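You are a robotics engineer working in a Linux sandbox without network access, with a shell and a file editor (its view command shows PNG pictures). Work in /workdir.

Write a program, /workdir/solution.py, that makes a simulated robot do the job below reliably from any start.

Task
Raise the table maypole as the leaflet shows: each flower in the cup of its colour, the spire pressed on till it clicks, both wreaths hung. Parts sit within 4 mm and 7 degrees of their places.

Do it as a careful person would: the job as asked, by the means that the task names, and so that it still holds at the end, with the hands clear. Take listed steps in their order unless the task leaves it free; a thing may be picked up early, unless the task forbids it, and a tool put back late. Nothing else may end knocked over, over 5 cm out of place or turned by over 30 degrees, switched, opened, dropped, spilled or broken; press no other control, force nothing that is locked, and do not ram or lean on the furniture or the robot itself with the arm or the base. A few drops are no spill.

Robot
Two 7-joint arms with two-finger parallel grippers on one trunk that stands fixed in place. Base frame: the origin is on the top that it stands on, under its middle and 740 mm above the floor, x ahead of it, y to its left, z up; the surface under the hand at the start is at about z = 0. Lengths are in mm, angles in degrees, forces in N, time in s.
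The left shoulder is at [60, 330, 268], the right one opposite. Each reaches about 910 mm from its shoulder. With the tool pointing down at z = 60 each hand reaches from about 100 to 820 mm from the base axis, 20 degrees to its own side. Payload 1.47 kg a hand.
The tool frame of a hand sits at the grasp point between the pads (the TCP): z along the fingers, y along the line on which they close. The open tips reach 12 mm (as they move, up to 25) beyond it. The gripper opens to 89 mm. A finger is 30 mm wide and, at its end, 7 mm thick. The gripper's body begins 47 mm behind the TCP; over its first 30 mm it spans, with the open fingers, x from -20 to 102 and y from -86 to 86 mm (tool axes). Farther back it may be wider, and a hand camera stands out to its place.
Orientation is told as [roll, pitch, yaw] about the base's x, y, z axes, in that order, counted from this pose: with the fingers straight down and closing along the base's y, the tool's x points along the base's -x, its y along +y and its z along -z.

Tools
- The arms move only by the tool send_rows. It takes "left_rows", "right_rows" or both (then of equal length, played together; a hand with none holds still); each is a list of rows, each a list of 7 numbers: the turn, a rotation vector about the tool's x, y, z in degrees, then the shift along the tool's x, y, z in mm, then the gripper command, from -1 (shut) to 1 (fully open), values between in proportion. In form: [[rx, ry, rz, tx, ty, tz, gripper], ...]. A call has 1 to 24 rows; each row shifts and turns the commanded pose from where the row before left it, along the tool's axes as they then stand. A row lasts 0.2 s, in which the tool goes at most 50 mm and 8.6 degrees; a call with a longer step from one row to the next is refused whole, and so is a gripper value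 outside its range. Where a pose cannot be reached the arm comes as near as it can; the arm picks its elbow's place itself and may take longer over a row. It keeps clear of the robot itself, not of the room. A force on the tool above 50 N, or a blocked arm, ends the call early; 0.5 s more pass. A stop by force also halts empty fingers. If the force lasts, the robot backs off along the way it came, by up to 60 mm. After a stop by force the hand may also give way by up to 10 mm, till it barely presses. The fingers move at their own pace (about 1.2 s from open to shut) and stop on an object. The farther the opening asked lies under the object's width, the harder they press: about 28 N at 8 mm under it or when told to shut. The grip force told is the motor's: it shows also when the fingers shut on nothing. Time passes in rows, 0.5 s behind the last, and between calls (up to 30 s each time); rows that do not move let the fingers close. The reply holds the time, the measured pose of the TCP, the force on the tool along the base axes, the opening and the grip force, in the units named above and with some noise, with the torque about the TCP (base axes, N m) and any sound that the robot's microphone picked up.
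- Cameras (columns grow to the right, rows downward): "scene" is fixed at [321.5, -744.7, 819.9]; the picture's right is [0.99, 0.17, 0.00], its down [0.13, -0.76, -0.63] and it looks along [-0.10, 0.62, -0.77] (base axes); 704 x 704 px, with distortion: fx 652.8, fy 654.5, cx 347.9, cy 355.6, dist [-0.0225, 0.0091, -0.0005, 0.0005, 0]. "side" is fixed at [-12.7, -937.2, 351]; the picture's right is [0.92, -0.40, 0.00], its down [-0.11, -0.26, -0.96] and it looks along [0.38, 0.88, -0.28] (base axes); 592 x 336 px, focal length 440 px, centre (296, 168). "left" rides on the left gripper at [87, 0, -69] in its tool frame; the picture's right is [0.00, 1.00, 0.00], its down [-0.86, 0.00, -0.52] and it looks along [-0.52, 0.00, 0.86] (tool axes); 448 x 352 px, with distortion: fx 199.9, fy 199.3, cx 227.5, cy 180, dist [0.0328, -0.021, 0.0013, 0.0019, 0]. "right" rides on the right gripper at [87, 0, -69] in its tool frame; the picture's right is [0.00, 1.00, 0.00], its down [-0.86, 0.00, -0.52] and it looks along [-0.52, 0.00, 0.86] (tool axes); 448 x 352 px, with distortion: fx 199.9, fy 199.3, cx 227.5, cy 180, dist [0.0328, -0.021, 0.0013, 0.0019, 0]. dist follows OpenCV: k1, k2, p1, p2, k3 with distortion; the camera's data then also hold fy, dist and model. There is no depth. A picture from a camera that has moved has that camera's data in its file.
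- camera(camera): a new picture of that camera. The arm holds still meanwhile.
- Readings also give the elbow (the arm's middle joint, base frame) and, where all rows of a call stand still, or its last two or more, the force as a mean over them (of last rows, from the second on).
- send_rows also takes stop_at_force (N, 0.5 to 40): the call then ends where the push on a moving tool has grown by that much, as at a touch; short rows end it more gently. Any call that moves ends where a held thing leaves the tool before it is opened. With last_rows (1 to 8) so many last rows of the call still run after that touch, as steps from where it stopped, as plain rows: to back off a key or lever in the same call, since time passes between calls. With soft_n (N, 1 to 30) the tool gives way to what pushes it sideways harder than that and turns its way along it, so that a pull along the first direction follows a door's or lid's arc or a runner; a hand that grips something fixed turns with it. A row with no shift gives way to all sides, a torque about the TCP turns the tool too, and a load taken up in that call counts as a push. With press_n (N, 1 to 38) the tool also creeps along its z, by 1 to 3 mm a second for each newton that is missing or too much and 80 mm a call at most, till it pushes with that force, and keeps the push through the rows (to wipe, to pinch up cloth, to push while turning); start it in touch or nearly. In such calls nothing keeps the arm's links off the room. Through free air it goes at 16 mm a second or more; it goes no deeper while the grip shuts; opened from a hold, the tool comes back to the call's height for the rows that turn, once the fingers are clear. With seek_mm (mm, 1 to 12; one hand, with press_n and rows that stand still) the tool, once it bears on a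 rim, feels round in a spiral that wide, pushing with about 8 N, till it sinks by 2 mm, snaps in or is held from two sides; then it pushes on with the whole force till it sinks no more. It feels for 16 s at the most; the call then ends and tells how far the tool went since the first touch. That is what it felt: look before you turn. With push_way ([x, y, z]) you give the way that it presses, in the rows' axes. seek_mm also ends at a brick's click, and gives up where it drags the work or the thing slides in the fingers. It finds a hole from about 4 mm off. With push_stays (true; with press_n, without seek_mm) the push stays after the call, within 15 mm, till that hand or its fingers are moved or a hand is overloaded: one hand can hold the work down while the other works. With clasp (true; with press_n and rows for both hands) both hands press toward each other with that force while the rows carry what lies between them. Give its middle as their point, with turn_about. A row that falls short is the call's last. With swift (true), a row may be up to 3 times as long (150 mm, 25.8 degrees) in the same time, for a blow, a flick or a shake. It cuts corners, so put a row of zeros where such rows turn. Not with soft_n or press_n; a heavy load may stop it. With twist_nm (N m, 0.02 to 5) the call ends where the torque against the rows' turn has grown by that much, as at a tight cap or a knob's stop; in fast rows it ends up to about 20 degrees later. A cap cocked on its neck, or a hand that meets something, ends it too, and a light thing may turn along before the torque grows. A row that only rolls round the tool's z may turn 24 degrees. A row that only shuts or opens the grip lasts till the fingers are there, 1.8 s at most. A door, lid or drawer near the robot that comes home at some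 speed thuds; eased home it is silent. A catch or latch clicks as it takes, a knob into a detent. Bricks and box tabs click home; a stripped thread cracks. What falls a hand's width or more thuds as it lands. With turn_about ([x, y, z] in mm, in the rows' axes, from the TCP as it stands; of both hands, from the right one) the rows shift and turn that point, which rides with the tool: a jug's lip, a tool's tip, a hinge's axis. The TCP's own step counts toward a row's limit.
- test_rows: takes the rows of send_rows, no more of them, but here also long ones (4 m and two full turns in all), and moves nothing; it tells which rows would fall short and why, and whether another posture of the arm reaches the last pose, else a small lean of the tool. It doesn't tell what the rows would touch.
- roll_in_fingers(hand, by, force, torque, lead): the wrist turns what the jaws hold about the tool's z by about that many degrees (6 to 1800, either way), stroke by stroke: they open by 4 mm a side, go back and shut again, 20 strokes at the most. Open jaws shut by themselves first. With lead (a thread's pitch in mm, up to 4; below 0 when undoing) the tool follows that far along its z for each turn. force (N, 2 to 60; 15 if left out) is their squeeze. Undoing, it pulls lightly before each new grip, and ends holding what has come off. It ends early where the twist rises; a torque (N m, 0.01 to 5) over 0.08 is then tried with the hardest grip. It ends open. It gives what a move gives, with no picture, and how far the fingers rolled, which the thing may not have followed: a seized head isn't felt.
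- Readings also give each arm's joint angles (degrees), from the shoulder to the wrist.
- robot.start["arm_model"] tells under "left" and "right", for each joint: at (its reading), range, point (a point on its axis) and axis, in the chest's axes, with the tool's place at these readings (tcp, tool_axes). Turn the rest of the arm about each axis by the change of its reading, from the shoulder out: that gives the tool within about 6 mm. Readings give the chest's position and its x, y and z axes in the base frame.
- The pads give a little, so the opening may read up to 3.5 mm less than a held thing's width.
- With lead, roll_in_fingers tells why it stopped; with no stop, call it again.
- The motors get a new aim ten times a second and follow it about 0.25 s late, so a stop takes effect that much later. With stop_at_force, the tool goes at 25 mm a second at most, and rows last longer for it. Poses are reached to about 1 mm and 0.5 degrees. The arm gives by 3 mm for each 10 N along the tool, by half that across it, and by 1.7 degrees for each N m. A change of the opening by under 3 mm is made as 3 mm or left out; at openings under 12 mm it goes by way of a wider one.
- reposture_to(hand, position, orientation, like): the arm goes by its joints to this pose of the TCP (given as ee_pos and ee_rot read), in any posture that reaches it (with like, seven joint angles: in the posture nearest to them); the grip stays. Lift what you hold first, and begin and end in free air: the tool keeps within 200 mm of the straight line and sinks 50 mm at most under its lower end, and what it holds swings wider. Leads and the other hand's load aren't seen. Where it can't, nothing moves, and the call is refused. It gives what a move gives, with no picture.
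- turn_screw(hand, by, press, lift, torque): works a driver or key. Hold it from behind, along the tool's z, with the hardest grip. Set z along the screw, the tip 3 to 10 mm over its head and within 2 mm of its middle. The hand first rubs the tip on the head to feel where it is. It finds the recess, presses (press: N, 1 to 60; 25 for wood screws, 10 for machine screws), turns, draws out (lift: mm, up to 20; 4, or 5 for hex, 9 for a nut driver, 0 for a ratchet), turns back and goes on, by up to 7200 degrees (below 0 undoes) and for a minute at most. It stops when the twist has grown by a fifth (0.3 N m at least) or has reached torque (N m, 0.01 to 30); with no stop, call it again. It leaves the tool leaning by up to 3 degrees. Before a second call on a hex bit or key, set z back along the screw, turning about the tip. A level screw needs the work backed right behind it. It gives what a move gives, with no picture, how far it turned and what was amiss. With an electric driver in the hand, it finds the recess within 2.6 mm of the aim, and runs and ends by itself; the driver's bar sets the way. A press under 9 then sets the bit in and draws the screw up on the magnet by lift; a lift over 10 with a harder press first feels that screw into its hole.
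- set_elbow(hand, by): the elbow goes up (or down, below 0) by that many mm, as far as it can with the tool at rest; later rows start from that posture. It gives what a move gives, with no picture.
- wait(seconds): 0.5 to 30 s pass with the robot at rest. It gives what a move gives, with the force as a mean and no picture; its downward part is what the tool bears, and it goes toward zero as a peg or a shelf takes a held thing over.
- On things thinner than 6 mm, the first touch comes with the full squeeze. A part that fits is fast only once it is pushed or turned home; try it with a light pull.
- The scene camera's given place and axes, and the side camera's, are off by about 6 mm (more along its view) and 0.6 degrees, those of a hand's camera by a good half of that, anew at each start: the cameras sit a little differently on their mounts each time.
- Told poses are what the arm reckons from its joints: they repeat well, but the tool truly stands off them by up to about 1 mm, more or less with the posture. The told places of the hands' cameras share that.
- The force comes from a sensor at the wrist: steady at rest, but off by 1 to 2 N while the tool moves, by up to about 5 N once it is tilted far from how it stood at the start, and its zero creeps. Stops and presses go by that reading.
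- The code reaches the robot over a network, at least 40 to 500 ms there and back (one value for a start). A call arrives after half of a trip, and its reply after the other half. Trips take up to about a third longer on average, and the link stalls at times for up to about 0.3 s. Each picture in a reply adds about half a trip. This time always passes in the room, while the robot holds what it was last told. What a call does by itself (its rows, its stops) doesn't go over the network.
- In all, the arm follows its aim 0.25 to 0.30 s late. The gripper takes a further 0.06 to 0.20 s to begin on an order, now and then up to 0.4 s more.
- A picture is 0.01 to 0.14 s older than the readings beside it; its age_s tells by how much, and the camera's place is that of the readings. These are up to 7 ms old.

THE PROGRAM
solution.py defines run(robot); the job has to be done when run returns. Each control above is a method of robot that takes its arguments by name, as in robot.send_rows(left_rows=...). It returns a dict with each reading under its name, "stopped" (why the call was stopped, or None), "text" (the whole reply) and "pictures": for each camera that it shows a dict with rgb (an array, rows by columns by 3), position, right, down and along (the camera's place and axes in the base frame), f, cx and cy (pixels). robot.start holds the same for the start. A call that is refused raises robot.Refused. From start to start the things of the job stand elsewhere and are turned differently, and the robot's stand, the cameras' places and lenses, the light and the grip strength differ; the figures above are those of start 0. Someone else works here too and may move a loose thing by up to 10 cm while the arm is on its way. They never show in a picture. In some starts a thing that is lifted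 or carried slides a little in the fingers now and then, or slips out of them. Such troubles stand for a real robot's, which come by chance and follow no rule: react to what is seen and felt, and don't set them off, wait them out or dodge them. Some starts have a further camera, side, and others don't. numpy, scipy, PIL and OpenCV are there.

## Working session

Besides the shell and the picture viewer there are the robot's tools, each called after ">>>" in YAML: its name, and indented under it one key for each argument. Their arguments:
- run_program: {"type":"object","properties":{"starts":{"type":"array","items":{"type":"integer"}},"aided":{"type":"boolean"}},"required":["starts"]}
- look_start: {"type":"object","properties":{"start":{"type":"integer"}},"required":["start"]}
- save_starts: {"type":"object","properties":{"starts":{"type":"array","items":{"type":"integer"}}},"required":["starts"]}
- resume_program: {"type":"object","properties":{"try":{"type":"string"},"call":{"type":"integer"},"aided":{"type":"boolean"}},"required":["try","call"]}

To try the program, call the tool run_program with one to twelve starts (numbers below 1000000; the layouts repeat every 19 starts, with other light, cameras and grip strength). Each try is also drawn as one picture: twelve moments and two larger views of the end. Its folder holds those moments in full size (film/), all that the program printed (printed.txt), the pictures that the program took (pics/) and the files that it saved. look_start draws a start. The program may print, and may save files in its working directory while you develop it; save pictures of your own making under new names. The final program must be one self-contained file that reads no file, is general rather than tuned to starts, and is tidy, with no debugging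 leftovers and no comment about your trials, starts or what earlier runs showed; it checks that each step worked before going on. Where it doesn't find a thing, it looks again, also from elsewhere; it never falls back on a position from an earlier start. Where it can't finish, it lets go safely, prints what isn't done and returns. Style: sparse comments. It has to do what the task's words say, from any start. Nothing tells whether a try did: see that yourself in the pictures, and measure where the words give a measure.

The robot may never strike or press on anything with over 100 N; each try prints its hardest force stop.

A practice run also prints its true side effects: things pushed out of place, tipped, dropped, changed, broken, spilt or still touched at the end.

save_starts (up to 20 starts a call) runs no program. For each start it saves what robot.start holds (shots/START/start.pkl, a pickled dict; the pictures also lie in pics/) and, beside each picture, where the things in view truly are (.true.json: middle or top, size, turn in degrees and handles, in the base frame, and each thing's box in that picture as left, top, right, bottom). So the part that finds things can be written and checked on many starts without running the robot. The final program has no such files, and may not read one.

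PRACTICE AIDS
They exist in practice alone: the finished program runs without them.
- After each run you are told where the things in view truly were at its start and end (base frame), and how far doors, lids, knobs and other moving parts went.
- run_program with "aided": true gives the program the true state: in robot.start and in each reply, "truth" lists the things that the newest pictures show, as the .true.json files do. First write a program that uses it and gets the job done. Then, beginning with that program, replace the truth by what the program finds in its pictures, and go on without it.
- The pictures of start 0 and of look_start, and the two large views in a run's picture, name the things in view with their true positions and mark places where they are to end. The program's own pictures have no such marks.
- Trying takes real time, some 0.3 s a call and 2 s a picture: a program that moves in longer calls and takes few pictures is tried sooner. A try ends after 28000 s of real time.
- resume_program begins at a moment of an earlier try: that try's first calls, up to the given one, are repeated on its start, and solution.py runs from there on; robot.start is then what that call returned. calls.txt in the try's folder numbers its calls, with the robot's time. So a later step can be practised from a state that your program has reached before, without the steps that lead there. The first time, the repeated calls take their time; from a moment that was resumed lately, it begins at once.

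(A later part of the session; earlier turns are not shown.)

```bash
cd /workdir && cat src/10_geometry.py src/20_kit.py src/30_motion.py
```

```text
"""Raises the table maypole: flowers, mast, crossbar, spire, wreaths. Lengths in mm, angles in degrees."""
import collections
import contextlib
import functools
import itertools

import cv2
import numpy as np
from scipy.spatial.transform import Rotation

X, Y, Z = np.eye(3)
DOWN = np.diag([-1.0, 1.0, -1.0])


class Trouble(Exception):
    """A step that did not work out."""


# ---------------------------------------------------------------- geometry

def unit(v):
    return v / np.maximum(np.linalg.norm(v, axis=-1, keepdims=True), 1e-9)


def frame(p=(0, 0, 0), R=None):
    T = np.eye(4)
    T[:3, 3] = p
    if R is not None:
        T[:3, :3] = R
    return T


def shift(x=0.0, y=0.0, z=0.0):
    return frame((x, y, z))


def turn(axis, degrees=1.0):
    return frame(R=cv2.Rodrigues(np.radians(np.asarray(axis, float) * degrees))[0])


def nudge(six):
    return frame(six[:3], turn(six[3:])[:3, :3])


def inv(T):
    return frame(-T[:3, :3].T @ T[:3, 3], T[:3, :3].T)


def put(T, points):
    return np.asarray(points, float) @ T[:3, :3].T + T[:3, 3]


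def turn_of(R):
    return Rotation.from_matrix(R[..., :3, :3]).as_rotvec(degrees=True)


def angle(a, b):
    return np.degrees(np.arccos(np.clip(unit(a) @ unit(b), -1, 1)))


def heading(v):
    return np.degrees(np.arctan2(v[1], v[0]))


def wrap(degrees, period=360.0):
    return (degrees + period / 2) % period - period / 2


def apart(A, B):
    return np.linalg.norm(A[:3, 3] - B[:3, 3]), np.linalg.norm(turn_of(inv(A) @ B))


def along(p, z, x=None):
    """The frame at p with this z axis and its x axis nearest to x."""
    z = unit(np.asarray(z, float))
    if x is None:
        x = X if abs(z[2]) > 0.9 else Z
    y = unit(np.cross(z, x))
    return frame(p, np.column_stack([np.cross(y, z), y, z]))


def level(T):
    return frame(T[:3, 3]) @ turn(Z, heading(T[:3, 0]))


def looking_down(p, yaw=0.0, pitch=0.0):
    return frame(p) @ turn(Z, yaw) @ turn(Y, pitch) @ frame(R=DOWN)


@functools.lru_cache(maxsize=None)
def prism(half, is_round, taper):
    """A prism's planes, and points along its edges: each with its direction and the normals of its two faces, as long as these are broad."""
    a = np.radians(np.arange(0, 360, 18))
    ring = 1.008 * np.column_stack([np.cos(a), np.sin(a)]) if is_round else np.array([(1, -1), (1, 1), (-1, 1), (-1, -1)])
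    low, high = (np.column_stack([ring * half[:2] * k, np.full(len(ring), z)]) for k, z in ((1, -half[2]), (taper, half[2])))
    sides = unit(np.cross(np.roll(low, -1, axis=0) - low, high - low))
    planes = np.vstack([np.column_stack([sides, np.sum(sides * low, axis=1)]), (0, 0, 1, half[2]), (0, 0, -1, half[2])])
    edges, spacing = [], max(2.5, min(half[:2]) / 5)
    for i, j in zip(range(len(ring)), np.roll(range(len(ring)), -1)):
        across = 2 * planes[i, 3]
        breadths = (1e5, 1e5) if is_round else (2 * planes[j, 3], across)
        for p, q, faces in ((low[i], low[j], (sides[i] * 2 * half[2], -Z * across)),
                            (high[i], high[j], (sides[i] * 2 * half[2], Z * across)),
                            (low[j], high[j], (sides[i] * breadths[0], sides[j] * breadths[1]))):
            length = np.linalg.norm(q - p)
            count = round(length / spacing) or int(p[2] == q[2] and i % np.ceil(spacing / length / 1.5) == 0)
            edges += [(p + (q - p) * (k + 0.5) / count, (q - p) / length, *faces) for k in range(count)]
    return np.resize(planes, (22, 4)), np.array(edges)


class Solid:
    """A box, or a round (and maybe tapered) prism about its own z, with a skin of given thickness."""

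    def __init__(self, colour, T, half, is_round=False, taper=1.0, skin=0.0):
        self.colour, self.T, self.half = colour, T, np.asarray(half, float)
        self.is_round, self.taper, self.skin = is_round, taper, skin

    def at(self, T):
        return Solid(self.colour, T @ self.T, self.half, self.is_round, self.taper, self.skin)

    def reach(self):
        return np.abs(self.T[:3, :3]) @ (self.half * max(1, self.taper)) + self.skin

    def prism(self):
        half = np.round(self.half + self.skin, 0 if self.skin else 2)
        return prism(tuple(half), self.is_round or self.skin > 0, self.taper)

    def planes(self):
        planes = self.prism()[0]
        normals = planes[:, :3] @ self.T[:3, :3].T
        return np.column_stack([normals, planes[:, 3] + normals @ self.T[:3, 3]])

    def edges(self):
        edges = self.prism()[1] @ self.T[:3, :3].T
        edges[:, 0] += self.T[:3, 3]
        return edges

    def distance(self, points):
        q = np.abs((points - self.T[:3, 3]) @ self.T[:3, :3])
        if self.is_round:
            q = np.column_stack([np.hypot(q[:, 0], q[:, 1]) - self.half[0] * max(1, self.taper),
                                 q[:, 2] - self.half[2]])
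        else:
            q = q - self.half
        return np.linalg.norm(np.maximum(q, 0), axis=1) + np.minimum(q.max(axis=1), 0) - self.skin


def box(colour, xs, ys, zs):
    span = np.array([xs, ys, zs], float)
    return Solid(colour, frame(span.mean(axis=1)), np.abs(span[:, 1] - span[:, 0]) / 2)


def rod(colour, zs, radius, top_radius=None, at=(0, 0)):
    return Solid(colour, shift(*at, np.mean(zs)), (radius, radius, (zs[1] - zs[0]) / 2), True,
                 (top_radius or radius) / radius)


def capsule(a, b, radius):
    a, b = np.asarray(a, float), np.asarray(b, float)
    return Solid("robot", along((a + b) / 2, b - a), (0, 0, np.linalg.norm(b - a) / 2), skin=radius)


def placed(solids, T):
    return [s.at(T) for s in solids]


def hits(origin, points, solids):
    """Where the rays from origin through the points enter each solid: 1 is at the point, inf is a miss."""
    rays = points - origin
    middle = unit(unit(rays).mean(axis=0))
    cone = np.arccos(np.clip(unit(rays) @ middle, -1, 1)).max()
    offsets = np.array([s.T[:3, 3] - origin for s in solids])
    sizes = np.array([np.linalg.norm(s.half * max(1, s.taper) + s.skin) for s in solids]) / np.linalg.norm(offsets, axis=1)
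    near = np.flatnonzero((sizes >= 1) | (np.arccos(np.clip(unit(offsets) @ middle, -1, 1)) < cone + np.arcsin(np.minimum(sizes, 1))))
    entry = np.full((len(points), len(solids)), np.inf)
    if len(near):
        planes = np.array([solids[i].planes for i in near], np.float32).transpose(1, 0, 2)
        rate = planes[..., :3] @ rays.T.astype(np.float32)
        rate[rate == 0] = 1e-9
        t = (planes[..., 3] - planes[..., :3] @ origin.astype(np.float32))[..., None] / rate
        enter, leave = np.where(rate < 0, t, -np.inf).max(axis=0), np.where(rate > 0, t, np.inf).min(axis=0)
        entry[:, near] = np.where((enter < leave) & (enter > 0), enter, np.inf).T
    return entry


def clearance(centres, radii, solids, cap=25.0):
    """Least gap to the table and the solids, for each of N poses of a set of balls (N x M x 3)."""
    points = centres.reshape(-1, 3)
    r = np.broadcast_to(radii, centres.shape[:2]).ravel()
    gap = np.minimum(points[:, 2] - r, cap)
    low, high = (points - r[:, None] - cap).T.copy(), (points + r[:, None] + cap).T.copy()
    for s in solids:
        a, b = s.T[:3, 3] - s.reach, s.T[:3, 3] + s.reach
        near = np.flatnonzero((low[2] < b[2]) & (low[1] < b[1]) & (high[1] > a[1]) & (low[0] < b[0]) & (high[0] > a[0]))
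        if len(near):
            gap[near] = np.minimum(gap[near], s.distance(points[near]) - r[near])
    return gap.reshape(centres.shape[:2]).min(axis=1)


# ---------------------------------------------------------------- the kit

COLOURS = ("white", "blue", "yellow", "red", "purple", "orange", "pink")
CUP_RING, CUP_TOP, CUP_FLOOR, SOCKET_TOP, BOARD_TOP = 58.0, 34.5, 21.0, 43.0, 9.0
TENON, SHOULDER, PIN_FOOT, MAST_LENGTH = 23.0, 176.0, 192.0, 205.0
SPIRE_LENGTH = 82.0
BAR_HEIGHT, HOOK_OUT, HOOK_FLOOR = 16.0, 80.0, -32.0
WREATH_RING, WREATH_TUBE = 22.5, 5.5


def cup_at(colour):
    a = np.radians(COLOURS.index(colour) * 360 / 7 - 90)
    return CUP_RING * np.cos(a), CUP_RING * np.sin(a)


def foot_shape():
    solids = [rod("moss", (0, 20), 80), box("green", (-14.5, 14.5), (-12, 12), (20, SOCKET_TOP)),
              box("dark", (-7.7, 7.7), (-5.3, 5.3), (SOCKET_TOP, SOCKET_TOP + 0.05))]
    for c in COLOURS:
        solids += [rod(c, (20, CUP_TOP), 10.2, at=cup_at(c)), rod("dark", (CUP_TOP, CUP_TOP + 0.05), 3.9, at=cup_at(c))]
    return solids


def flower_shape(colour):
    petals = [rod(colour, (36.5, 44.9), 4.4, at=(8.6 * np.cos(a), 8.6 * np.sin(a))) for a in np.radians(np.arange(30, 360, 60))]
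    button = rod("dark" if colour in ("yellow", "orange") else "yellow", (44.9, 46.2), 4)
    return [rod("green", (0, 36.5), 3.1), rod(colour, (36.5, 44.9), 11), button] + petals


def mast_shape():
    return [box("wood", (-7, 7), (-4.7, 4.7), (0.7, TENON)), rod("green", (TENON, SHOULDER), 8),
            box("wood", (-6, 6), (-4.2, 4.2), (SHOULDER, PIN_FOOT)), rod("gold", (PIN_FOOT, MAST_LENGTH), 2.3)]


def crossbar_shape():
    solids = [box("green", (-94.7, 94.7), (-8.7, 8.7), (0, BAR_HEIGHT)),
              box("dark", (-6.5, 6.5), (-4.6, 4.6), (BAR_HEIGHT, BAR_HEIGHT + 0.05))]
    for x in (-HOOK_OUT, HOOK_OUT):
        xs = (x - 2.8, x + 2.8)
        solids += [box("gold", xs, (8.5, 11), (HOOK_FLOOR - 3, 13)), box("gold", xs, (-11, 11), (HOOK_FLOOR - 3, HOOK_FLOOR)),
                   box("gold", xs, (-11, -8.5), (HOOK_FLOOR, HOOK_FLOOR + 4))]
    return solids


def spire_shape():
    bulb = [(56, 4.5), (59.5, 8), (63.5, 10.2), (67.5, 10.7), (72, 8.8), (77, 5), (SPIRE_LENGTH, 1.2)]
    return [rod("green", (0, 56), 8, 6.5)] + [rod("gold", (a[0], b[0]), a[1], b[1]) for a, b in zip(bulb, bulb[1:])]


def wreath_shape():
    return [Solid("green", turn(Z, a) @ shift(WREATH_RING) @ turn(X, 90), (WREATH_TUBE, WREATH_TUBE, 4.2), True)
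            for a in range(0, 360, 18)]


def pole_board_shape():
    """In the frame of the crossbar as it is delivered."""
    solids = [box("board", (-145, 145), (-115, 205), (0, BOARD_TOP))]
    solids += [box("wood", (x - 6, x + 6), (-21, 21), (BOARD_TOP, 53)) for x in (-45, 45)]
    solids += [box("wood", (x - 5, x + 5), (y - 6, y + 6), (BOARD_TOP, 27)) for x in (-49, 46) for y in (-83, -55)]
    return solids + [box("wood", (-108, 108), (y - 3.5, y + 3.5), (BOARD_TOP, 26)) for y in (80, 100)]


def flower_board_shape():
    solids = [box("board", (-145, 145), (-160, 160), (0, BOARD_TOP))]
    for y in (-110, -40):
        solids.append(box("pale", (-114, 114), (y - 12, y + 12), (BOARD_TOP, 23)))
        solids += [rod("dark", (23, 23.05), 4, at=(x, y)) for x in (-90, -30, 30, 90)]
    return solids


def leaflet_shape():
    sheet = Solid("paper", shift(0, -9, 133) @ turn(X, -30), (212, 4, 156))
    return [sheet, box("paper", (-212, 212), (-85, 98), (0, 4)), box("paper", (-150, 150), (30, 98), (0, 190))]


def stand_shape():
    solids = [rod("robot", (0, 95), 48), box("robot", (-112, 76), (-27, 27), (93, 117)),
              capsule((5, 0, 115), (-120, 0, 700), 20)]
    for y in (-330, 330):
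        solids += [rod("robot", (0, 14), 64, at=(60, y)), rod("robot", (0, 220), 48, at=(60, y)),
                   capsule((60, y, 255), (60, y, 280), 70), box("robot", (-45, 20), (y - 25, y + 25), (0, 70))]
    return solids


# ---------------------------------------------------------------- the arms

FULL_OPEN = 88.8
TRANSIT_GAP = 14.0
LEAST_BEND = 42.0
EYE = frame((86.7, 0, -69.7)) @ turn(Y, -31.15) @ turn(Z, 90)


def tip_reach(width):
    """How far the fingertips stand beyond the TCP; the fingers ride on 55 mm links."""
    return np.sqrt(55.0 ** 2 - (35.5 - (FULL_OPEN - width) / 2) ** 2) - 30.0


@functools.lru_cache(maxsize=None)
def hand_balls(width):
    tip, face = tip_reach(width), width / 2
    balls = []
    for s in (-1, 1):
        balls += [(x, s * (face + 3.5), tip - z, 3.5) for x in (-11.5, -4, 4, 11.5) for z in (3.5, 10, 17)]
        balls += [(x, s * (face + y), tip - 0.5, 0.5) for x in (-14.5, 0, 14.5) for y in (0.5, 6.5)]
        balls += [(x, s * (face + 6), tip - z, 6) for x in (-9.5, 0, 9.5) for z in (25, 34)]
        balls += [(0, s * (face + y), tip - z, r) for y, z, r in ((13, 48, 13), (22, 62, 13), (31, 76, 13))]
    balls += [(x, y, -58, 11) for x in (-15, 15) for y in (-45, -22, 0, 22, 45)]
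    balls += [(0, y, z, r) for y in (-24, 0, 24) for z, r in ((-80, 31), (-110, 36), (-140, 39))]
    balls += [(-45, 0, z, 19) for z in (-90, -112)]
    balls += [(93, 0, -80, 24), (72, 0, -103, 12), (53, 0, -118, 12)]
    return np.array(balls, float)


def hand_shape(width):
    tip, face = tip_reach(width), width / 2
    solids = [box("robot", (-40, 40), (-58, 58), (-170, -46))]
    for s in (-1, 1):
        solids += [box("robot", (-x, x), (s * (face + inner), s * (face + outer)), (tip - back, tip - front))
                   for x, inner, outer, back, front in ((15.5, 0, 8, 22, -0.5), (16.5, 0, 15, 42, 18), (18, 3, 30, 62, 38), (18, 3, 50, 90, 55))]
    return solids


def tool_vector(T):
    """Place, lean (as a level rotation vector) and yaw of a tool pose."""
    axis = np.cross(-Z, T[:3, 2])
    lean = unit(axis) * angle(-Z, T[:3, 2])
    return np.r_[T[:3, 3], lean[:2], heading((turn(-lean)[:3, :3] @ T[:3, :3] @ DOWN)[:, 0])]


def tool_frames(V):
    v = V.reshape(-1, 6)
    lean = Rotation.from_rotvec(np.column_stack([v[:, 3:5], np.zeros(len(v))]), degrees=True)
    T = np.tile(np.eye(4), (len(v), 1, 1))
    T[:, :3, :3] = (lean * Rotation.from_rotvec(v[:, 5:] * Z, degrees=True)).as_matrix() @ DOWN
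    T[:, :3, 3] = v[:, :3]
    return T.reshape(V.shape[:-1] + (4, 4))


def spread(T, balls):
    return np.einsum("nij,mj->nmi", T[:, :3, :3], balls[:, :3]) + T[:, None, :3, 3]


def hand_gap(poses, width, solids):
    balls = hand_balls(round(min(width, FULL_OPEN)))
    return clearance(spread(np.asarray(poses), balls), balls[:, 3], solids)


def is_clear(path, solids, width, load=None):
    """Whether hand and load keep their distance; near the path's ends less room will do."""
    s = np.r_[0, path.steps(12)]
    T = tool_frames(path.at(s))
    gap = hand_gap(T, width, solids)
    if load is not None:
        gap = np.minimum(gap, clearance(spread(T, load), load[:, 3], solids))
    needed = np.minimum(TRANSIT_GAP, np.minimum(gap[0] + 0.12 * s, gap[-1] + 0.12 * (s[-1] - s)) - 1.5)
    return gap[-1] > 1 and np.all(gap >= needed)


def eye_poses(eye, target, yaws):
    """Tool poses, each with a cost, that put the hand's camera at eye with the target in the clear part of its picture."""
    ray, middle = unit(np.asarray(target, float) - eye), unit(np.array([-0.27, 0, 1]))
    for yaw in yaws:
        upright = looking_down((0, 0, 0), yaw)
        swing = unit(np.cross(put(upright, middle), ray)) * angle(put(upright, middle), ray)
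        for share in (0, 0.3, 0.55, 0.75, 0.9):
            R = turn(swing, share) @ upright
            x, y, z = ray @ R[:3, :3]
            if z > 0 and -0.05 < -x / z < 0.5 and abs(y / z) < 0.5:
< truncated lines 371-391 >
...       v = tool_vector(T)
            v[5] = knots[-1][5] + wrap(v[5] - knots[-1][5])
            knots.append(v)
        return Path(knots)

    def steps(self, size):
        cuts = [np.linspace(a, b, int(np.ceil((b - a) / size)) + 1)[1:]
                for a, b in zip(self.marks, self.marks[1:]) if b - a > 1e-3]
        return np.concatenate(cuts) if cuts else self.marks[-1:]


class Arm:
    SAMPLES = 44

    def __init__(self, rig, side):
        self.rig, self.side = rig, side
        self.sign = 1 if side == "left" else -1
        start = rig.robot.start
        model = start["arm_model"][side]
        chest = frame(start["chest position"], np.array(start["chest axes"]).T)
        self.zero, self.limits = np.array(model["at"]), np.array(model["range"], float)
        self.limits[3, 0] = max(self.limits[3, 0], LEAST_BEND)
        self.points = put(chest, model["point"])
        self.axes = unit(np.array(model["axis"]) @ chest[:3, :3].T)
        self.tool = chest @ frame(model["tcp"], np.array(model["tool_axes"]).T)
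        self.skews = np.array([np.cross(np.eye(3), a) for a in self.axes])
        self.aim, self.opening, self.load, self.lens = None, FULL_OPEN, None, np.eye(4)
        self.trail = []
        self.read(start)
        self.ready_pose = looking_down((380, self.sign * 500, 320), self.sign * 70)
        self.ready_joints = self.solve(self.ready_pose, np.array([-25, -30, 0, 130, 0, 75, -130.0]))

    def read(self, reply):
        key = self.side + "_"
        R = Rotation.from_euler("xyz", reply[key + "ee_rot"], degrees=True).as_matrix() @ DOWN
        self.pose = frame(reply[key + "ee_pos"], R)
        self.joints = np.array(reply[key + "joint angles"], float)
        self.width, self.squeeze = reply[key + "gripper_width"], reply[key + "grasp_force"]
        self.force = np.array(reply.get(key + "mean force", reply[key + "wrist_force"]), float)
        if self.aim is None or np.any(np.array(apart(self.aim, self.pose)) > (2.5, 1.0)):
            self.aim = self.pose

    def forward(self, q):
        a = np.radians(q - self.zero)[..., None, None]
        turns = np.eye(3) + np.sin(a) * self.skews + (1 - np.cos(a)) * (self.skews @ self.skews)
        R, t = np.tile(np.eye(3), (len(q), 1, 1)), np.zeros((len(q), 3))
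        points, axes = np.empty((len(q), 7, 3)), np.empty((len(q), 7, 3))
        for i in range(7):
            points[:, i], axes[:, i] = R @ self.points[i] + t, R @ self.axes[i]
            R = R @ turns[:, i]
            t = points[:, i] - R @ self.points[i]
        return R @ self.tool[:3, 3] + t, R @ self.tool[:3, :3], points, axes

    def step_toward(self, q, T):
        p, R, points, axes = self.forward(q)
        miss = np.column_stack([(T[:, :3, 3] - p) / 300, np.cross(R, T[:, :3, :3], axis=1).sum(axis=2) / 2])
        J = np.concatenate([np.cross(axes, p[:, None] - points) / 300, axes], axis=2)
        gain = np.linalg.solve(J.transpose(0, 2, 1) @ J + 1e-4 * np.eye(6), miss[..., None])
        return q + np.clip(np.degrees((J @ gain)[..., 0]), -25, 25), np.linalg.norm(miss, axis=1) * 300

    def solve(self, T, q):
        q = q[None]
        for _ in range(40):
            q, _ = self.step_toward(q, T[None])
        return q[0]

    def predict(self, q, paths):
        """The joint angles along each path as the arm will choose them, and a cost: inf if it cannot follow."""
        T = tool_frames(np.array([p.at(np.linspace(0, p.length, self.SAMPLES)) for p in paths]))
        q, track, worst = np.tile(q, (len(paths), 1)), [], np.zeros(len(paths))
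        for i in range(self.SAMPLES):
            q, _ = self.step_toward(q, T[:, i])
            q, miss = self.step_toward(q, T[:, i])
            worst = np.maximum(worst, miss)
            track.append(q)
        track = np.stack(track, axis=1)
        room = np.minimum(track - self.limits[:, 0], self.limits[:, 1] - track)
        needed = np.minimum(room[:, :1] - 0.5, [8, 6, 8, 3, 8, 6, 7])
        tight = (np.maximum(0, 1 - room[:, 3:].min(axis=1) / [30, 30, 30, 18, 30, 30, 30]) ** 2).sum(axis=1)
        travel = np.abs(np.diff(track, axis=1)).max(axis=2).sum(axis=1)
        twist = np.abs(track[:, -1, 2]) + 0.3 * np.abs(track[:, -1, 4]) + 5 * np.maximum(0, 20 - track[:, -1, 5])
        cost = 0.3 * travel + 150 * tight + 0.3 * twist + 0.05 * np.array([p.length for p in paths])
        return track, np.where((room >= needed).all(axis=(1, 2)) & (worst < 6), cost, np.inf)

    def bones(self, q):
        p, R, points, axes = self.forward(q)
        shoulder, elbow, wrist, flange = points[:, 1], points[:, 3], points[:, 4], points[:, 6]
        back = axes[:, 4] * np.sign(np.sum(axes[:, 4] * (elbow - wrist), axis=1))[:, None]
        return [(shoulder, elbow, 62), (elbow, wrist + 250 * back, 58), (wrist + 250 * back, wrist, 58),
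                (wrist - 22 * axes[:, 5], wrist + 22 * axes[:, 5], 54), (flange - 112 * R[:, :, 2], flange - 10 * R[:, :, 2], 46)]

    def link_balls(self, q):
        balls = [(a + (b - a) * u, r) for (a, b, r), n in zip(self.bones(q)[1:], (2, 7, 2, 4)) for u in np.linspace(0, 1, n)]
        return np.stack([c for c, _ in balls], axis=1), np.array([r for _, r in balls], float)

    def links(self):
        return [capsule(a[0], b[0], r) for a, b, r in self.bones(self.joints[None])]

    def blockers(self):
        """What of the robot may stand in the way of this hand's camera."""
        other = self.rig.other(self)
        return placed(hand_shape(self.width), self.pose) + self.links()[:2] + other.solids()

    def solids(self):
        camera = box("robot", (38, 118), (-24, 24), (-125, -58))
        return placed(hand_shape(self.width) + [camera], self.pose) + self.links()

    def link_gaps(self, tracks, solids):
        return clearance(*self.link_balls(tracks.reshape(-1, 7)), solids).reshape(tracks.shape[:-1])

    def rows(self, path, marks, start=None):
        rows, before = [], self.aim if start is None else start
        for T in tool_frames(path.at(marks)):
            step = inv(before) @ T
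            rows.append([float(v) for v in (*turn_of(step), *step[:3, 3], self.grip_command())])
            before = T
        return rows

    def grip_command(self):
        return float(np.clip(2 * self.opening / FULL_OPEN - 1, -1, 1))

    def can_follow(self, path):
        size = max(60.0, path.length / max(1, 23 - len(path.marks)))
        try:
            reply = self.rig.robot.test_rows(**{self.side + "_rows": self.rows(path, path.steps(size))})
        except self.rig.robot.Refused:
            return False
        return "would fall short" not in reply["text"]

    def send(self, rows, **options):
        reply = self.rig.robot.send_rows(**{self.side + "_rows": rows}, **options)
        for row in rows:
            self.aim = self.aim @ frame(row[3:6], turn(row[:3])[:3, :3])
        if reply["stopped"] or "press_n" in options:
            self.aim = None
        self.rig.read(reply)
        if self.load and self.width < max(1.5, self.load.width - 5):
            raise Trouble(f"the {self.unload().name} slipped from the fingers")
        return reply

    def unload(self):
        part, self.load = self.load, None
        part.pose, part.in_hand = self.pose @ part.in_hand, None
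        return part

    def still(self, count=2):
        return [[0.0] * 6 + [self.grip_command()] for _ in range(count)]

    def follow(self, path, size=38.0, mend=True):
        rows = self.rows(path, path.steps(size)) + self.still(1)
        for i in range(0, len(rows), 24):
            reply = self.send(rows[i:i + 24])
            if reply["stopped"]:
                raise Trouble(f"the {self.side} arm was stopped: {reply['stopped']}")
        goal = tool_frames(path.knots[-1])
        if np.any(np.array(apart(self.pose, goal)) > (4, 2)):
            if not mend or apart(self.pose, goal)[0] > 15:
                raise Trouble(f"the {self.side} arm fell short")
            self.follow(self.line(goal), size, False)

    def line(self, *poses):
        return Path([tool_vector(self.aim)]).then(poses)

    def move(self, *poses, size=30.0):
        self.follow(self.line(*poses), size)

    def feel(self, goal, force=5.0, size=3.0):
        """Moves toward the goal till something pushes back; tells whether something did."""
        path = self.line(goal)
        rows = self.rows(path, path.steps(size)) + self.still(1)
        return any(self.send(rows[i:i + 24], stop_at_force=force)["stopped"] for i in range(0, len(rows), 24))

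    def creep(self, goal, within=0.7):
        """Feels its way to the goal, making up for what the joints' friction leaves; tells whether it touched."""
        way, drift = unit(goal[:3, 3] - self.aim[:3, 3]), np.zeros(3)
        for short in [s for s in (6, 2) if s + 1 < apart(self.aim, goal)[0]] + [0] * 4:
            if self.feel(frame(drift - short * way) @ goal):
                return True
            miss = goal[:3, 3] - short * way - self.pose[:3, 3]
            if not short and np.linalg.norm(miss - 0.7 * (miss @ way) * way) < within:
                break
            drift += 0.8 * miss
        return False

    def press(self, way, force, rows=2, **options):
        way = [float(v) for v in self.pose[:3, :3].T @ way]
        return self.send(self.still(rows), press_n=force, push_way=way, **options)

    def grip(self, opening, rows=1):
        self.opening = min(opening, FULL_OPEN)
        self.send(self.still(rows))

    def open_wide(self, solids):
        if self.load is None and self.opening < FULL_OPEN and hand_gap([self.pose], FULL_OPEN, solids)[0] > 5:
            self.grip(FULL_OPEN)

    def routes(self, start, goal, detours):
        """Candidate ways between two tool poses: up, across and down, or else by points picked at random."""
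        a, b = tool_vector(start), tool_vector(goal)
        near = a[5] + wrap(b[5] - a[5])
        for yaw in (near, near - 360 * np.sign(near - a[5] or 1)):
            b = np.r_[b[:5], yaw]
            for _ in range(detours):
                yield Path([a, self.detour(a, b), self.detour(b, a), b])
            if detours:
                continue
            if np.linalg.norm(a[:3] - b[:3]) < 260:
                yield Path([a, b])
            for height in (140, 220, 305, 390):
                up, over = (np.r_[v[:2], max(v[2], height), v[3:]] for v in (a, b))
                yield Path([a, up, over, b])
                mid = (up + over) / 2
                yield Path([a, up, np.r_[max(mid[0] + 30, 410), mid[1] * 0.7, mid[2], 0, 0, mid[5]], over, b])

    def detour(self, a, b):
        dice = self.rig.dice
        back = -tool_frames(a)[:3, 2] * dice.uniform(0, 120)
        place = a[:3] + back + np.r_[dice.normal(0, 1, 2) * dice.uniform(0, 110), dice.uniform(0, 220)]
        place[2] = min(place[2], max(a[2], 380))
        return np.r_[place, a[3:5] * dice.uniform(0, 1), a[5] + (b[5] - a[5]) * dice.uniform(0, 0.5)]

    def ways(self, options, solids, width, load=None, start=None, rounds=3, spare=()):
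        """Yields (index, path, path with the option's further poses, cost, last joints) for clear ways, the cheapest first.

        An option is (cost, pose to travel to, poses that are to follow in straight lines). The arm may not end in the spare room."""
        pose, joints = start or (self.aim, self.joints)
        solids = solids + self.rig.other(self).solids()
        for k in range(rounds if options else 0):
            found = []
            for i, (_, goal, after) in enumerate(options):
                gate = frame(35 * unit(goal[:3, 3] - after[0][:3, 3])) @ goal if after else goal
                paths = [p.then([goal]) for p in self.routes(pose, gate, k and max(3, 80 // len(options)))]
                found += [(i, p, p.then(after)) for p in paths]
            tracks, costs = self.predict(joints, [whole for _, _, whole in found])
            costs = costs + [options[i][0] for i, _, _ in found]
            best = np.argsort(costs)[:min(250, np.isfinite(costs).sum())]
            if not len(best):
                continue
            gaps = self.link_gaps(tracks[best][:, 1::3], solids)
            gaps[:, -1] = np.minimum(gaps[:, -1], self.link_gaps(tracks[best][:, -1], spare))
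            costs = costs[best] + 3 * (25 - gaps[:, -1]) + (25 - gaps.min(axis=1))
            least = min(3.0, self.link_gaps(joints[None], solids)[0] - 2)
            for m in np.argsort(costs):
                i, path, whole = found[best[m]]
                track = tracks[best[m]]
                if gaps[m].min() > least and is_clear(path, solids, width, load) and self.link_gaps(track, solids).min() > least:
                    yield i, path, whole, costs[m], track[-1]

    def travel(self, options, solids, **limits):
        """Goes to the best option that can be reached and returns its index, or None."""
        load = self.load and self.load.balls(self.load.in_hand)
        for i, path, whole, *_ in itertools.islice(self.ways(options, solids, self.width, load, **limits), 14):
            if self.can_follow(whole):
                self.follow(path)
                self.trail.append(path)
                return i
        return None

    def retrace(self, solids):
        """Goes back along the last way it came, if that is still clear."""
        if not self.trail:
            return False
        path = self.line(*tool_frames(self.trail[-1].at(np.r_[0, self.trail[-1].steps(300)][::-1])))
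        if not (is_clear(path, solids + self.rig.other(self).solids(), self.width) and self.can_follow(path)):
            return False
        self.follow(path)
        self.trail.pop()
        return True

    def is_ready(self):
        return np.abs(self.joints - self.ready_joints).max() < 25

    def park(self, solids):
        """Goes to the side and takes the ready posture there; tells whether it got there."""
        spots = [(abs(yaw), self.ready_pose @ turn(Z, yaw), []) for yaw in (0, -60, 60, -120, 120)]
        while not self.is_ready() and self.travel(spots, solids, rounds=6) is None:
            if not self.retrace(solids):
                return False
        self.trail = []
        if not self.is_ready():
            rpy = Rotation.from_matrix(self.ready_pose[:3, :3] @ DOWN).as_euler("xyz", degrees=True)
            with contextlib.suppress(self.rig.robot.Refused):
                self.rig.read(self.rig.robot.reposture_to(hand=self.side, position=self.ready_pose[:3, 3].tolist(),
                                                          orientation=rpy.tolist(), like=self.ready_joints.tolist()))
        return True


class Rig:
    def __init__(self, robot):
        self.robot, self.dice, self.sounds = robot, np.random.default_rng(0), ""
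        self.left, self.right = Arm(self, "left"), Arm(self, "right")

    def other(self, arm):
        return self.right if arm is self.left else self.left

    def read(self, reply):
        self.left.read(reply)
        self.right.read(reply)
        self.sounds += str(reply.get("heard", ""))
```

```bash
cd /workdir && cat src/50_parts.py src/60_scene.py
```

```text
# ---------------------------------------------------------------- the things on the table

FLAT, UPRIGHT, LYING = (1, 1, 0, 0, 0, 1), (1, 1, 1, 0.05, 0.05, 1), (1, 1, 1, 0.35, 0.35, 1)


def lattice(xs, ys, zs):
    return np.array(list(itertools.product(xs, ys, zs)), float)


def circle(radius, z, count=6, at=(0, 0)):
    a = np.arange(count) * 2 * np.pi / count
    return np.column_stack([at[0] + radius * np.cos(a), at[1] + radius * np.sin(a), np.full(count, z)])


class Thing:
    """A probe is a colour, a weight and points that show it; a rest is a way to lie, and what is then free."""
    patch, yaw_step, rests = 0, 10, [(np.eye(4), FLAT)]
    spins, doubt, reaches = (0,), (8, 8, 8, 4, 4, 4), (9, 6, 4, 3)
    pose = None

    @property
    def looks(self):
        return self.shape

    def hints(self):
        """Poses to try besides those of its rests."""
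        return []

    def solids(self):
        return [] if self.pose is None else placed(self.shape, self.pose)

    def marks(self):
        return put(self.pose, np.vstack([points for _, weight, points in self.probes if weight > 0]))

    def middle(self):
        return self.marks().mean(axis=0)


class Leaflet(Thing):
    name, shape, heights = "leaflet", leaflet_shape(), (30, 80, 130)
    looks = shape[:1]
    probes = [("paper", 1, put(shape[0].T, lattice(np.linspace(-200, 200, 5), [-4], np.linspace(-144, 144, 4)))),
              ("paper", -0.3, put(shape[0].T, lattice(np.linspace(-200, 200, 5), [-4], (-168, 168)))),
              ("paper", -0.3, put(shape[0].T, lattice((-224, 224), [-4], np.linspace(-144, 144, 4))))]


class FlowerBoard(Thing):
    name, shape, heights = "flower board", flower_board_shape(), (23,)
    looks = shape[1:]
    probes = [("pale", 0.8, lattice((-108, -75, -45, -15, 15, 45, 75, 108), (-117, -103, -47, -33), [23])),
              ("pale", -0.3, lattice((-124, 124), (-110, -40), [23])),
              ("pale", -0.3, lattice((-90, 0, 90), (-90, -60, -20), [23])),
              ("board", 0.2, lattice((-100, 0, 100), (60, 130), [9]))]


class Foot(Thing):
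    name, shape, heights = "foot", foot_shape(), (32,)
    reaches, seated = (8, 4, 2, 1), True
    probes = [(c, 0.1, circle(7, CUP_TOP, 4, cup_at(c))) for c in COLOURS[1:] + COLOURS[:1]] + [("moss", 0.3, circle(32, 20, 7))]


class Part(Thing):
    """A part goes to its site on its base by the steps of its route, which are offsets in the site's frame."""
    patch, yaw_step, heights = 45, 20, (8, 18, 30, 44, 58, 72)
    doubt, reaches = (4, 4, 4, 8, 8, 20), (5, 3, 1.5, 1)
    # Where on the pads a part may lie: across them and along them.
    offsets = [(x, z) for x in (0, -5, 5, -9, 9) for z in (11.5, 14, 16.5, 19, 21, 22.3)]
    # How it may move when seated: mm and degrees, about its pivot.
    play, pivot = (1, 1, 1, 2.5, 2.5, 4), (0, 0, 8)
    seated, in_hand, width, home, tries = False, None, 0.0, None, 0

    def __init__(self, base):
        self.base = base

    def site(self, base=None):
        """Its place on its base, as that stands or in the given pose."""
        return self.site_on(self.base.pose if base is None else base)

    def true_site(self):
        """Its place when the pole stands true to the foot."""
        return self.site(self.base.true_site() if isinstance(self.base, Part) else None)

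    def seat(self, site):
        return min(self.seats, key=lambda seat: apart(site @ seat, self.pose)[1])

    def miss(self, site):
        """How far its middle lies from where it would be at the site, and by how much it is turned."""
        goal = site @ self.seat(site)
        twist = turn_of(inv(goal) @ self.pose) * (1, 1, len(self.seats) < 12)
        return np.linalg.norm(put(goal @ inv(self.pose), self.middle()) - self.middle()), np.linalg.norm(twist)

    def settle(self):
        """Sets its pose back on its seat, turned as it is."""
        site = self.site()
        self.pose = frame(put(site @ self.seat(site), self.pivot) - self.pose[:3, :3] @ self.pivot, self.pose[:3, :3])

    def is_near(self, site, distance, degrees):
        return self.pose is not None and np.all(np.array(self.miss(site)) < (distance, degrees))

    def hints(self):
        poses = [self.pose] + ([self.site() @ self.seats[0]] if self.base.seated and self.tries else [])
        return [pose for pose in poses if pose is not None]

    def up(self):
        return self.pose[2, :3]

    def closing_lines(self, step):
        """Turns about a rod's own axis that put y level, or at every step if it stands."""
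        if self.up()[2] > 0.85:
            return [turn(Z, 90 + a) for a in range(0, 360, step)]
        return [turn(Z, heading(self.up()) + a) for a in (0, 180)]

    def end_holds(self, height):
        """Holds from above that close along a lying rod's axis."""
        top = self.up() * (1, 1, 0)
        return [along((0, 0, height), top, np.cross(way, top)) for way in (Z, -Z) if self.up()[2] < 0.5]

    def grips(self):
        """For each hold its width and the choice of (cost, tool pose in the part's frame)."""
        for cost, hold, width, offsets in self.holds():
            if (self.pose @ hold)[2, 2] > 0.45:
                yield width, [(cost + 1.5 * abs(x - offsets[0][0]) + 3 * abs(z - offsets[0][1]),
                               hold @ frame(R=DOWN) @ shift(-x, 0, -z)) for x, z in offsets]

    def balls(self, T):
        points = np.concatenate([s.edges[::max(1, len(s.edges) // 24), 0] for s in self.shape])
        points = put(T, points[::max(1, len(points) // 70)])
        return np.column_stack([points, np.ones(len(points))])


class Flower(Part):
    spins, route = (0, 20, 40), [(0, 0, 28), (0, 0, 15.5)]
    rests = [(np.eye(4), UPRIGHT), (turn(Y, 76), LYING)]
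    seats = [turn(Z, a) for a in range(0, 360, 60)]

    def __init__(self, base, colour):
        super().__init__(base)
        self.name, self.colour, self.shape = colour + " flower", colour, flower_shape(colour)
        self.probes = [(colour, 0.7, circle(9, 41)), ("green", 0.3, lattice([0], [0], (3, 9, 15, 21, 27)))]

    def site_on(self, base):
        return base @ shift(*cup_at(self.colour), CUP_FLOOR)

    def holds(self):
        for line, side in itertools.product(self.closing_lines(60), (1, -1)):
            for lean in (0, 20, 40, 52, 64, 76, 92, 108, 122)[side < 0:]:
                yield 1.2 * lean + 200 * (lean > 80), shift(z=40.5) @ line @ turn(Y, side * lean), 25.5, self.offsets
            yield 300, shift(z=15) @ line @ turn(Y, side * 76), 6.2, [(0, 19), (0, 21)]
        for hold, lean in itertools.product(self.end_holds(40.7), (0, -22, 22, -44, 44)):
            yield 350 + abs(lean), hold @ turn(Y, lean), 8.4, [(x, 30) for x in (0, -7, 7)]


class Mast(Part):
    name, shape, yaw_step = "mast", mast_shape(), 10
    spins, route = (0, 45, 90, 135), [(0, 0, 36), (0, 0, 24)]
    play = (1, 1, 0.3, 2, 2, 1.5)
    rests = [(turn(Y, 90), LYING)]
    seats = [np.eye(4), turn(Z, 180)]
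    probes = [("green", 0.75, lattice((-4, 4), [0], np.linspace(27, 172, 8))),
              ("pale", 0.25, lattice([0], [0], (5, 12, 19, 181, 188)))]

    def site_on(self, base):
        return base @ shift(z=CUP_FLOOR)

    def holds(self):
        for h, line, lean in itertools.product((100, 75, 125), self.closing_lines(30), (-55, 55, -70, 70, -85, 85)):
            yield abs(h - 100) + abs(lean) - 55, shift(z=h) @ line @ turn(Y, lean), 16.0, self.offsets


class Crossbar(Part):
    name, shape, yaw_step = "crossbar", crossbar_shape(), 10
    doubt, route = (4, 4, 4, 10, 6, 6), [(0, 0, 38), (0, 0, 18)]
    rests = [(turn(X, roll), LYING) for roll in (0, 90, 180, 270)]
    seats = [np.eye(4)]
    probes = [("green", 0.75, lattice(np.linspace(-91, 91, 8), (-5, 5), [8])),
              ("gold", 0.25, lattice((-HOOK_OUT, HOOK_OUT), [10], (-8, -18, -28)))]

    def site_on(self, base):
        facing = base[:3, 0] @ self.base.base.pose[:3, 0]
        return base @ turn(Z, 0 if facing > 0 else 180) @ shift(z=SHOULDER)

    def holds(self):
        for x, roll, flip, lean in itertools.product((0, -48, 48), (0, 90, 270), (0, 180), (0, -30, 30)):
            if x or not roll:
                hold = shift(x, 0, BAR_HEIGHT / 2) @ turn(X, roll) @ turn(Z, flip) @ turn(Y, lean)
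                yield abs(x) + abs(lean), hold, 16.0 if roll else 17.5, self.offsets[2:]


class Spire(Part):
    name, shape = "spire", spire_shape()
    play, route = (1, 1, 1.5, 1, 1, 0), [(0, 0, 26), (0, 0, 15)]
    rests = [(turn(Y, 87), LYING), (np.eye(4), UPRIGHT)]
    seats = [turn(Z, a) for a in range(0, 360, 20)]
    probes = [("green", 0.6, lattice((-3, 3), [0], (3, 15, 27, 39, 51))),
              ("gold", 0.4, np.vstack([circle(6, 66, 4), (0, 0, 75)]))]

    def site_on(self, base):
        return base @ shift(z=PIN_FOOT)

    def settle(self):
        self.pose = self.site()

    def holds(self):
        for h, line, lean in itertools.product((30, 20), self.closing_lines(30), (-60, 60, -74, 74, -87, 87)):
            yield 2 * (30 - h) + abs(lean) - 60, shift(z=h) @ line @ turn(Y, lean), 14.7, self.offsets
        for hold in self.end_holds(SPIRE_LENGTH / 2):
            yield 350, hold, SPIRE_LENGTH, [(x, z) for x in (0, -6, 6) for z in (11.5, 13)]


class Wreath(Part):
    name, shape = "wreath", wreath_shape()
    doubt, route = (4, 4, 4, 10, 10, 0), [(0, -35, 12), (0, 0, 12)]
    play, pivot = (2, 2, 2, 3, 3, 3), (0, 0, 0)
    rests = [(turn(X, 90), LYING), (np.eye(4), LYING)]
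    seats = [turn(X, flip) @ turn(Z, a) for flip in (90, -90) for a in range(0, 360, 10)]
    probes = [("green", 1, circle(WREATH_RING, 0, 10)), ("green", -0.3, circle(4, 0, 3))]

    def __init__(self, base, end):
        super().__init__(base)
        self.end = end

    def site_on(self, base):
        return level(base @ shift(self.end * HOOK_OUT, 0, HOOK_FLOOR)) @ shift(z=WREATH_TUBE - WREATH_RING - 1)

    def holds(self):
        if abs(self.up()[2]) < 0.7:
            for face, side, lean in itertools.product((Z, -Z), (-26, 26), (0, -20, 20)):
                top = self.up() * (1, 1, 0)
                yield abs(lean), along((0, 0, 0), top, np.cross(face, top)) @ turn(Y, lean), 11.5, [(side, 27)]
        else:
            for yaw, lean in itertools.product(range(0, 360, 30), (0, -18, 18, -40, 40)):
                hold = turn(X, 90 - 90 * np.sign(self.up()[2])) @ turn(Z, yaw) @ turn(Y, lean)
                yield abs(lean), hold, 56.0, [(x, z) for x in (0, -8, 8, -12, 12) for z in (16.5, 18, 19)]


class PoleBoard(Thing):
    name, shape, heights, patch = "pole board", pole_board_shape(), (25, 45, 62), 45
    load = [(Mast, along((-99.5, -69, 25), X, Z)), (Crossbar, shift(z=54)),
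            (Wreath, shift(-55, 90, 37) @ turn(X, 90)), (Wreath, shift(55, 90, 37) @ turn(X, 90))]
    looks = [s for kind, T in load for s in placed(kind.shape, T)]
    probes = [("green", 1, np.vstack([put(T, kind.probes[0][2][::3]) for kind, T in load])),
              ("green", -0.3, lattice((0, -110, 110), [90], (25, 45)))]

# ---------------------------------------------------------------- looking round

# Eye and target of the left hand's survey; the right hand's is its mirror image.
SURVEY = (((280, 420, 440), (330, 400, 0)), ((380, 300, 440), (470, 220, 0)), ((300, 140, 470), (520, -40, 50)),
          ((250, 240, 440), (200, 230, 0)), ((230, 90, 440), (90, 80, 0)))
# Bearing, distance and height of the eye from the foot, and the hand's yaw.
CALIBRATION = ((180, 70, 260, 0), (250, 70, 195, 70), (110, 70, 195, -70), (180, 130, 200, 0), (0, 30, 330, 0))
MOUNT_DOUBT = np.array([4, 4, 5, 0.4, 0.4, 0.4])
ARM_DOUBT = np.array([1.5, 1.5, 1.5, 0.15, 0.15, 0.15])


class Scene:
    """What is known of the table."""

    def __init__(self, rig):
        self.rig, self.stand = rig, stand_shape()
        self.leaflet, self.foot, self.flower_board, self.pole_board = Leaflet(), Foot(), FlowerBoard(), PoleBoard()
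        self.flowers = [Flower(self.foot, c) for c in COLOURS]
        self.mast = Mast(self.foot)
        self.bar, self.spire = Crossbar(self.mast), Spire(self.mast)
        self.wreaths = [Wreath(self.bar, -1), Wreath(self.bar, 1)]
        self.furniture = [self.leaflet, self.foot, self.flower_board, self.pole_board]
        self.stages = [self.flowers, [self.mast], [self.bar], [self.spire], self.wreaths]
        self.parts = sum(self.stages, [])

    def fixed(self, *but):
        return self.stand + [s for t in self.furniture if t not in but for s in t.solids()]

    def loose(self, *but):
        return [s for p in self.parts if p not in but and p.in_hand is None for s in p.solids()]

    def solids(self, *but):
        return self.fixed(*but) + self.loose(*but)

    def obstacles(self):
        """What the hands must keep off: also the room where things not yet found may stand."""
        if any(t.pose is None for t in self.furniture + self.parts):
            return self.solids() + [box(None, (150, TABLE[0][1]), TABLE[1], (0, 280 if self.leaflet.pose is None else 70))]
        return self.solids()

    def snap(self, arm):
        return View(self.rig.robot.camera(camera=arm.side)["pictures"][arm.side], arm)

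    def look(self, arm, eyes, target, yaws=range(0, 360, 30), spare=()):
        """A view of the target from the best of the (cost, eye) that can be reached, or None."""
        solids, now = self.obstacles(), tool_vector(arm.aim)
        arm.open_wide(solids)
        options = [(cost + c, T, []) for cost, eye in eyes for c, T in eye_poses(eye, target, yaws)]
        options.sort(key=lambda o: o[0] + 0.15 * np.linalg.norm(o[1][:3, 3] - now[:3]) + 0.3 * abs(wrap(tool_vector(o[1])[5] - now[5])))
        if options:
            gaps = hand_gap([T for _, T, _ in options], arm.width, solids + self.rig.other(arm).solids() + list(spare))
            options = [o for o, gap in zip(options, gaps) if gap > 18]
        for batch in (options[:16], options[16:136:4], options[136:400:8], options[18:400:10], options[400::20]):
            if arm.travel(batch, solids, rounds=2, spare=spare) is not None:
                return self.snap(arm)
        return None

    def look_at(self, arm, marks, count, far=175, rises=(50, 65), but=(), spare=()):
        """Views of the marks from places well apart, where as few as may be are hidden."""
        target, views = marks.mean(axis=0), []
        screens = self.solids(*but) + self.rig.other(arm).solids()
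        rays = [put(turn(Z, a) @ turn(Y, -rise), X) for a in self.rig.dice.uniform(0, 20) + np.arange(0, 360, 20) for rise in rises]
        for back in (0, 80, 170):
            hidden = [np.mean(hits(target + (far + back) * ray, marks, screens).min(axis=1) < 0.97) for ray in rays]
            while len(views) < count:
                eyes = []
                for ray, share in zip(rays, hidden):
                    parallax = min([90 - abs(90 - angle(ray, v.pose[:3, 3] - target)) for v in views], default=90)
                    if parallax > 20 and share < 0.8:
                        eyes.append((200 * share + 2.5 * max(0, 55 - parallax), target + (far + back) * ray))
                view = self.look(arm, eyes, target, spare=spare)
                if view is None:
                    break
                views.append(view)
            if len(views) >= min(count, 2):
                break
        return views

    def park(self, *arms):
        for arm in arms:
            if not arm.park(self.obstacles()) and self.rig.other(arm).park(self.obstacles()):
                arm.park(self.obstacles())

    def survey(self, arm, jitter=0.0):
        self.park(self.rig.other(arm))
        views = []
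        for eye, target in np.array(SURVEY) * (1, arm.sign, 1):
            eye, target = (p + self.rig.dice.normal(0, jitter, 3) * (1, 1, 0) for p in (eye, target))
            views.append(self.look(arm, [(0, eye), (30, eye + (70, 0, 0))], target))
        return [v for v in views if v]

    def calibrate(self, arm):
        """Finds how the camera sits on the hand, from views of the foot with the hand turned different ways."""
        self.park(self.rig.other(arm))
        target, views = put(self.foot.pose, (0, 0, 30)), []
        for extra in (35, -10, 80):
            for bearing, out, height, yaw in CALIBRATION:
                eye = target + put(turn(Z, bearing + arm.sign * extra), (out, 0, height))
                views.append(self.look(arm, [(0, eye)], target, yaw + arm.sign * extra + np.array([0, 15, -15])))
            views = [v for v in views if v]
            guess = Guess(self.foot.shape, self.foot.pose, (6, 6, 0.01, 0.01, 0.01, 3))
            lens, = fit([guess], views, self.solids(self.foot), [(views, MOUNT_DOUBT)], (9, 6, 4, 2, 1, 1))
            if guess.match > 0.55 and len(views) >= 4:
                arm.lens, self.foot.pose = arm.lens @ lens, guess.pose
                return views
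            self.find(self.foot, views, self.foot.middle())
        raise Trouble(f"the {arm.side} camera could not be calibrated")

    def find(self, thing, views, spot=None, radius=160.0, merit=0.22):
        """Looks for the thing in the views and tells whether it is there."""
        guess = recognise(thing, views, self.solids(thing), spot, radius) if views else None
        if guess is None or guess.merit < merit:
            return False
        self.put_at(thing, guess.pose)
        return True

    def put_at(self, thing, pose):
        """Notes a new pose; what is seated on the thing goes along."""
        for part in self.parts:
            if part.seated and part.base is thing:
                self.put_at(part, pose @ inv(thing.pose) @ part.pose)
        thing.pose = pose

    def explore(self):
        arms, views = (self.rig.right, self.rig.left), []
        for arm in arms:
            arm.move(shift(z=max(0, 335 - arm.aim[2, 3])) @ arm.aim)
        for jitter in (0, 50, 70):
            views += [v for arm in arms for v in self.survey(arm, jitter)]
            if all([self.find(thing, views, merit=0.15) for thing in self.furniture]):
                break
        else:
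            raise Trouble("not found: " + ", ".join(t.name for t in self.furniture if t.pose is None))
        for arm in arms[::-1]:
            views += self.calibrate(arm)
        for thing in (self.leaflet, self.flower_board, self.pole_board):
            guess = Guess(thing.looks, thing.pose, np.array(FLAT) * thing.doubt + 0.01)
            fit([guess], views, self.solids(thing), reaches=thing.reaches)
            thing.pose = guess.pose
        for part, (_, T) in zip([self.mast, self.bar] + self.wreaths, self.pole_board.load):
            part.pose = self.pole_board.pose @ T
        for part in [self.spire] + self.flowers:
            self.find(part, views)
        for part in self.parts:
            if part.pose is None:
                with contextlib.suppress(Trouble):
                    self.hunt(part)

    def free_arms(self, point):
        """The hands that hold nothing, the better placed first."""
        arms = [arm for arm in (self.rig.left, self.rig.right) if arm.load is None]
        return sorted(arms, key=lambda arm: -arm.sign * (point[1] + 100))

    def hunt(self, thing, spot=None):
        """Looks for a thing that is not where it was: round the spot, then all over the table."""
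        arms, views = self.free_arms(Y * 300 if spot is None else spot), []
        if thing is not self.foot:
            thing.pose = None
        if spot is not None:
            self.park(self.rig.other(arms[0]))
            views = self.look_at(arms[0], circle(90, 20, 8, spot[:2]), 3, 340, (60, 75))
            if self.find(thing, views, spot, 220, 0.3):
                return
        for jitter, arm in itertools.product((20, 70), arms):
            views += self.survey(arm, jitter)
            if self.find(thing, views):
                return
        raise Trouble(f"the {thing.name} was not found")

    def inspect(self, arm, part):
        """Measures a loose part from near by, and sees whether the others are still where they were."""
        for _ in range(3):
            self.park(self.rig.other(arm))
            spot, marks = part.middle(), part.marks()
            views = self.look_at(arm, marks, 3, 160 + 0.25 * np.ptp(marks, axis=0).max(), but=[part])
            if len(views) < 2:
                return False
            if not self.find(part, views, spot, 40, 0.3):
                self.hunt(part, spot)
            elif np.linalg.norm(part.middle() - spot) < 40:
                break
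        else:
            return False
        for other in self.parts:
            if other is not part and not other.seated and other.pose is not None:
                guess = Guess(other.shape, other.pose, (2, 2, 1, 2, 2, 5))
                fit([guess], views, self.solids(other), reaches=(4, 2))
                if guess.total > 60 and guess.match < 0.25:
                    self.find(other, views, other.middle(), 130, 0.3)
        return True

    def regain(self, arm, views, part):
        """Finds a held part that may have slid in the fingers."""
        pads, others, guesses = arm.pose @ shift(z=15), self.solids(part), []
        slack, pivot = [([v], ARM_DOUBT) for v in views if v.arm is not arm], put(inv(part.in_hand), (0, 0, 15))
        for x, z, swing in [(0, 0, 0)] + [(*p[:2], swing) for p in circle(7, 0, 4) for swing in (-16, -6, 6, 16)]:
            guesses.append(Guess(part.shape, pads @ shift(x, 0, z) @ turn(Y, swing) @ inv(pads) @ part.pose, (4, 1, 4, 2, 8, 2), pivot, arm.pose))
            fit(guesses[-1:], views, others, slack, (6, 4, 2, 1))
        best = max(guesses, key=lambda guess: guess.match)
        if best.match > max(0.35, guesses[0].match + 0.04):
            part.pose = best.pose
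        elif guesses[0].match > 0.35:
            part.pose = guesses[0].pose

    def refit(self, arm, views, *parts):
        """Measures the foot, the pole as far as it stands and the parts, as this arm reckons; returns their guesses."""
        slack = [([v], ARM_DOUBT) for v in views if v.arm is not arm]
        pole = [p for p in (self.mast, self.bar, self.spire) if p.seated]
        things = list(dict.fromkeys([self.foot, *pole, *parts]))
        others = self.solids(*things)
        if pole:
            shape = [s for p in pole for s in placed(p.shape, inv(self.mast.pose) @ p.pose)]
            whole = Guess(shape, self.mast.pose, (0.5, 0.5, 0.2, 3, 3, 3), pivot=(0, 0, 10))
            foot = Guess(self.foot.shape, self.foot.pose, (2, 2, 0.2, 0.01, 0.01, 1.5))
            fit([whole, foot], views, others + [s for p in parts if p not in pole for s in p.solids()], slack, (14, 9, 5, 3))
            if foot.match > 0.35:
                self.put_at(self.foot, foot.pose)
            if whole.match > 0.3:
                self.put_at(self.mast, whole.pose)
        guesses = {}
        for thing in things:
            if thing is self.foot:
                guesses[thing] = Guess(thing.shape, thing.pose, (2, 2, 0.2, 0.03, 0.03, 1.5))
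            elif thing.seated:
                thing.settle()
                guesses[thing] = Guess(thing.shape, thing.pose, thing.play, thing.pivot)
            else:
                doubt = (2, 1, 3, 2, 4, 2) if slack else (1.5, 1, 0.1, 0.2, 0.2, 1)
                guesses[thing] = Guess(thing.shape, thing.pose, doubt, put(inv(thing.in_hand), (0, 0, 15)), arm.pose)
        fit(list(guesses.values()), views, others, slack, (6, 4, 2.5, 1.5, 1, 1))
        for thing, guess in guesses.items():
            if guess.match > 0.35:
                self.put_at(thing, guess.pose)
        return guesses

    def review(self):
        """Measures the maypole as far as it is built; what is not at its site no longer counts as seated."""
        seated = [p for p in self.parts if p.seated]
        arm = self.free_arms(self.foot.middle())[0]
        for _ in range(3):
            self.park(self.rig.other(arm))
            marks = np.vstack([t.marks() for t in [self.foot] + seated])
            views = self.look_at(arm, marks, 4, 190 + 0.4 * np.ptp(marks[:, 2]), (30, 42, 55), [self.foot] + seated)
            guesses = self.refit(arm, views, *seated)
            if guesses[self.foot].match > 0.4:
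                break
            self.hunt(self.foot, self.foot.middle())
        else:
            raise Trouble("the foot could not be measured")
        for part in seated:
            gone = guesses[part].total > 40 and guesses[part].match < 0.25
            part.seated = part.base.seated and not gone and part.is_near(part.site(), 6, 12)
```

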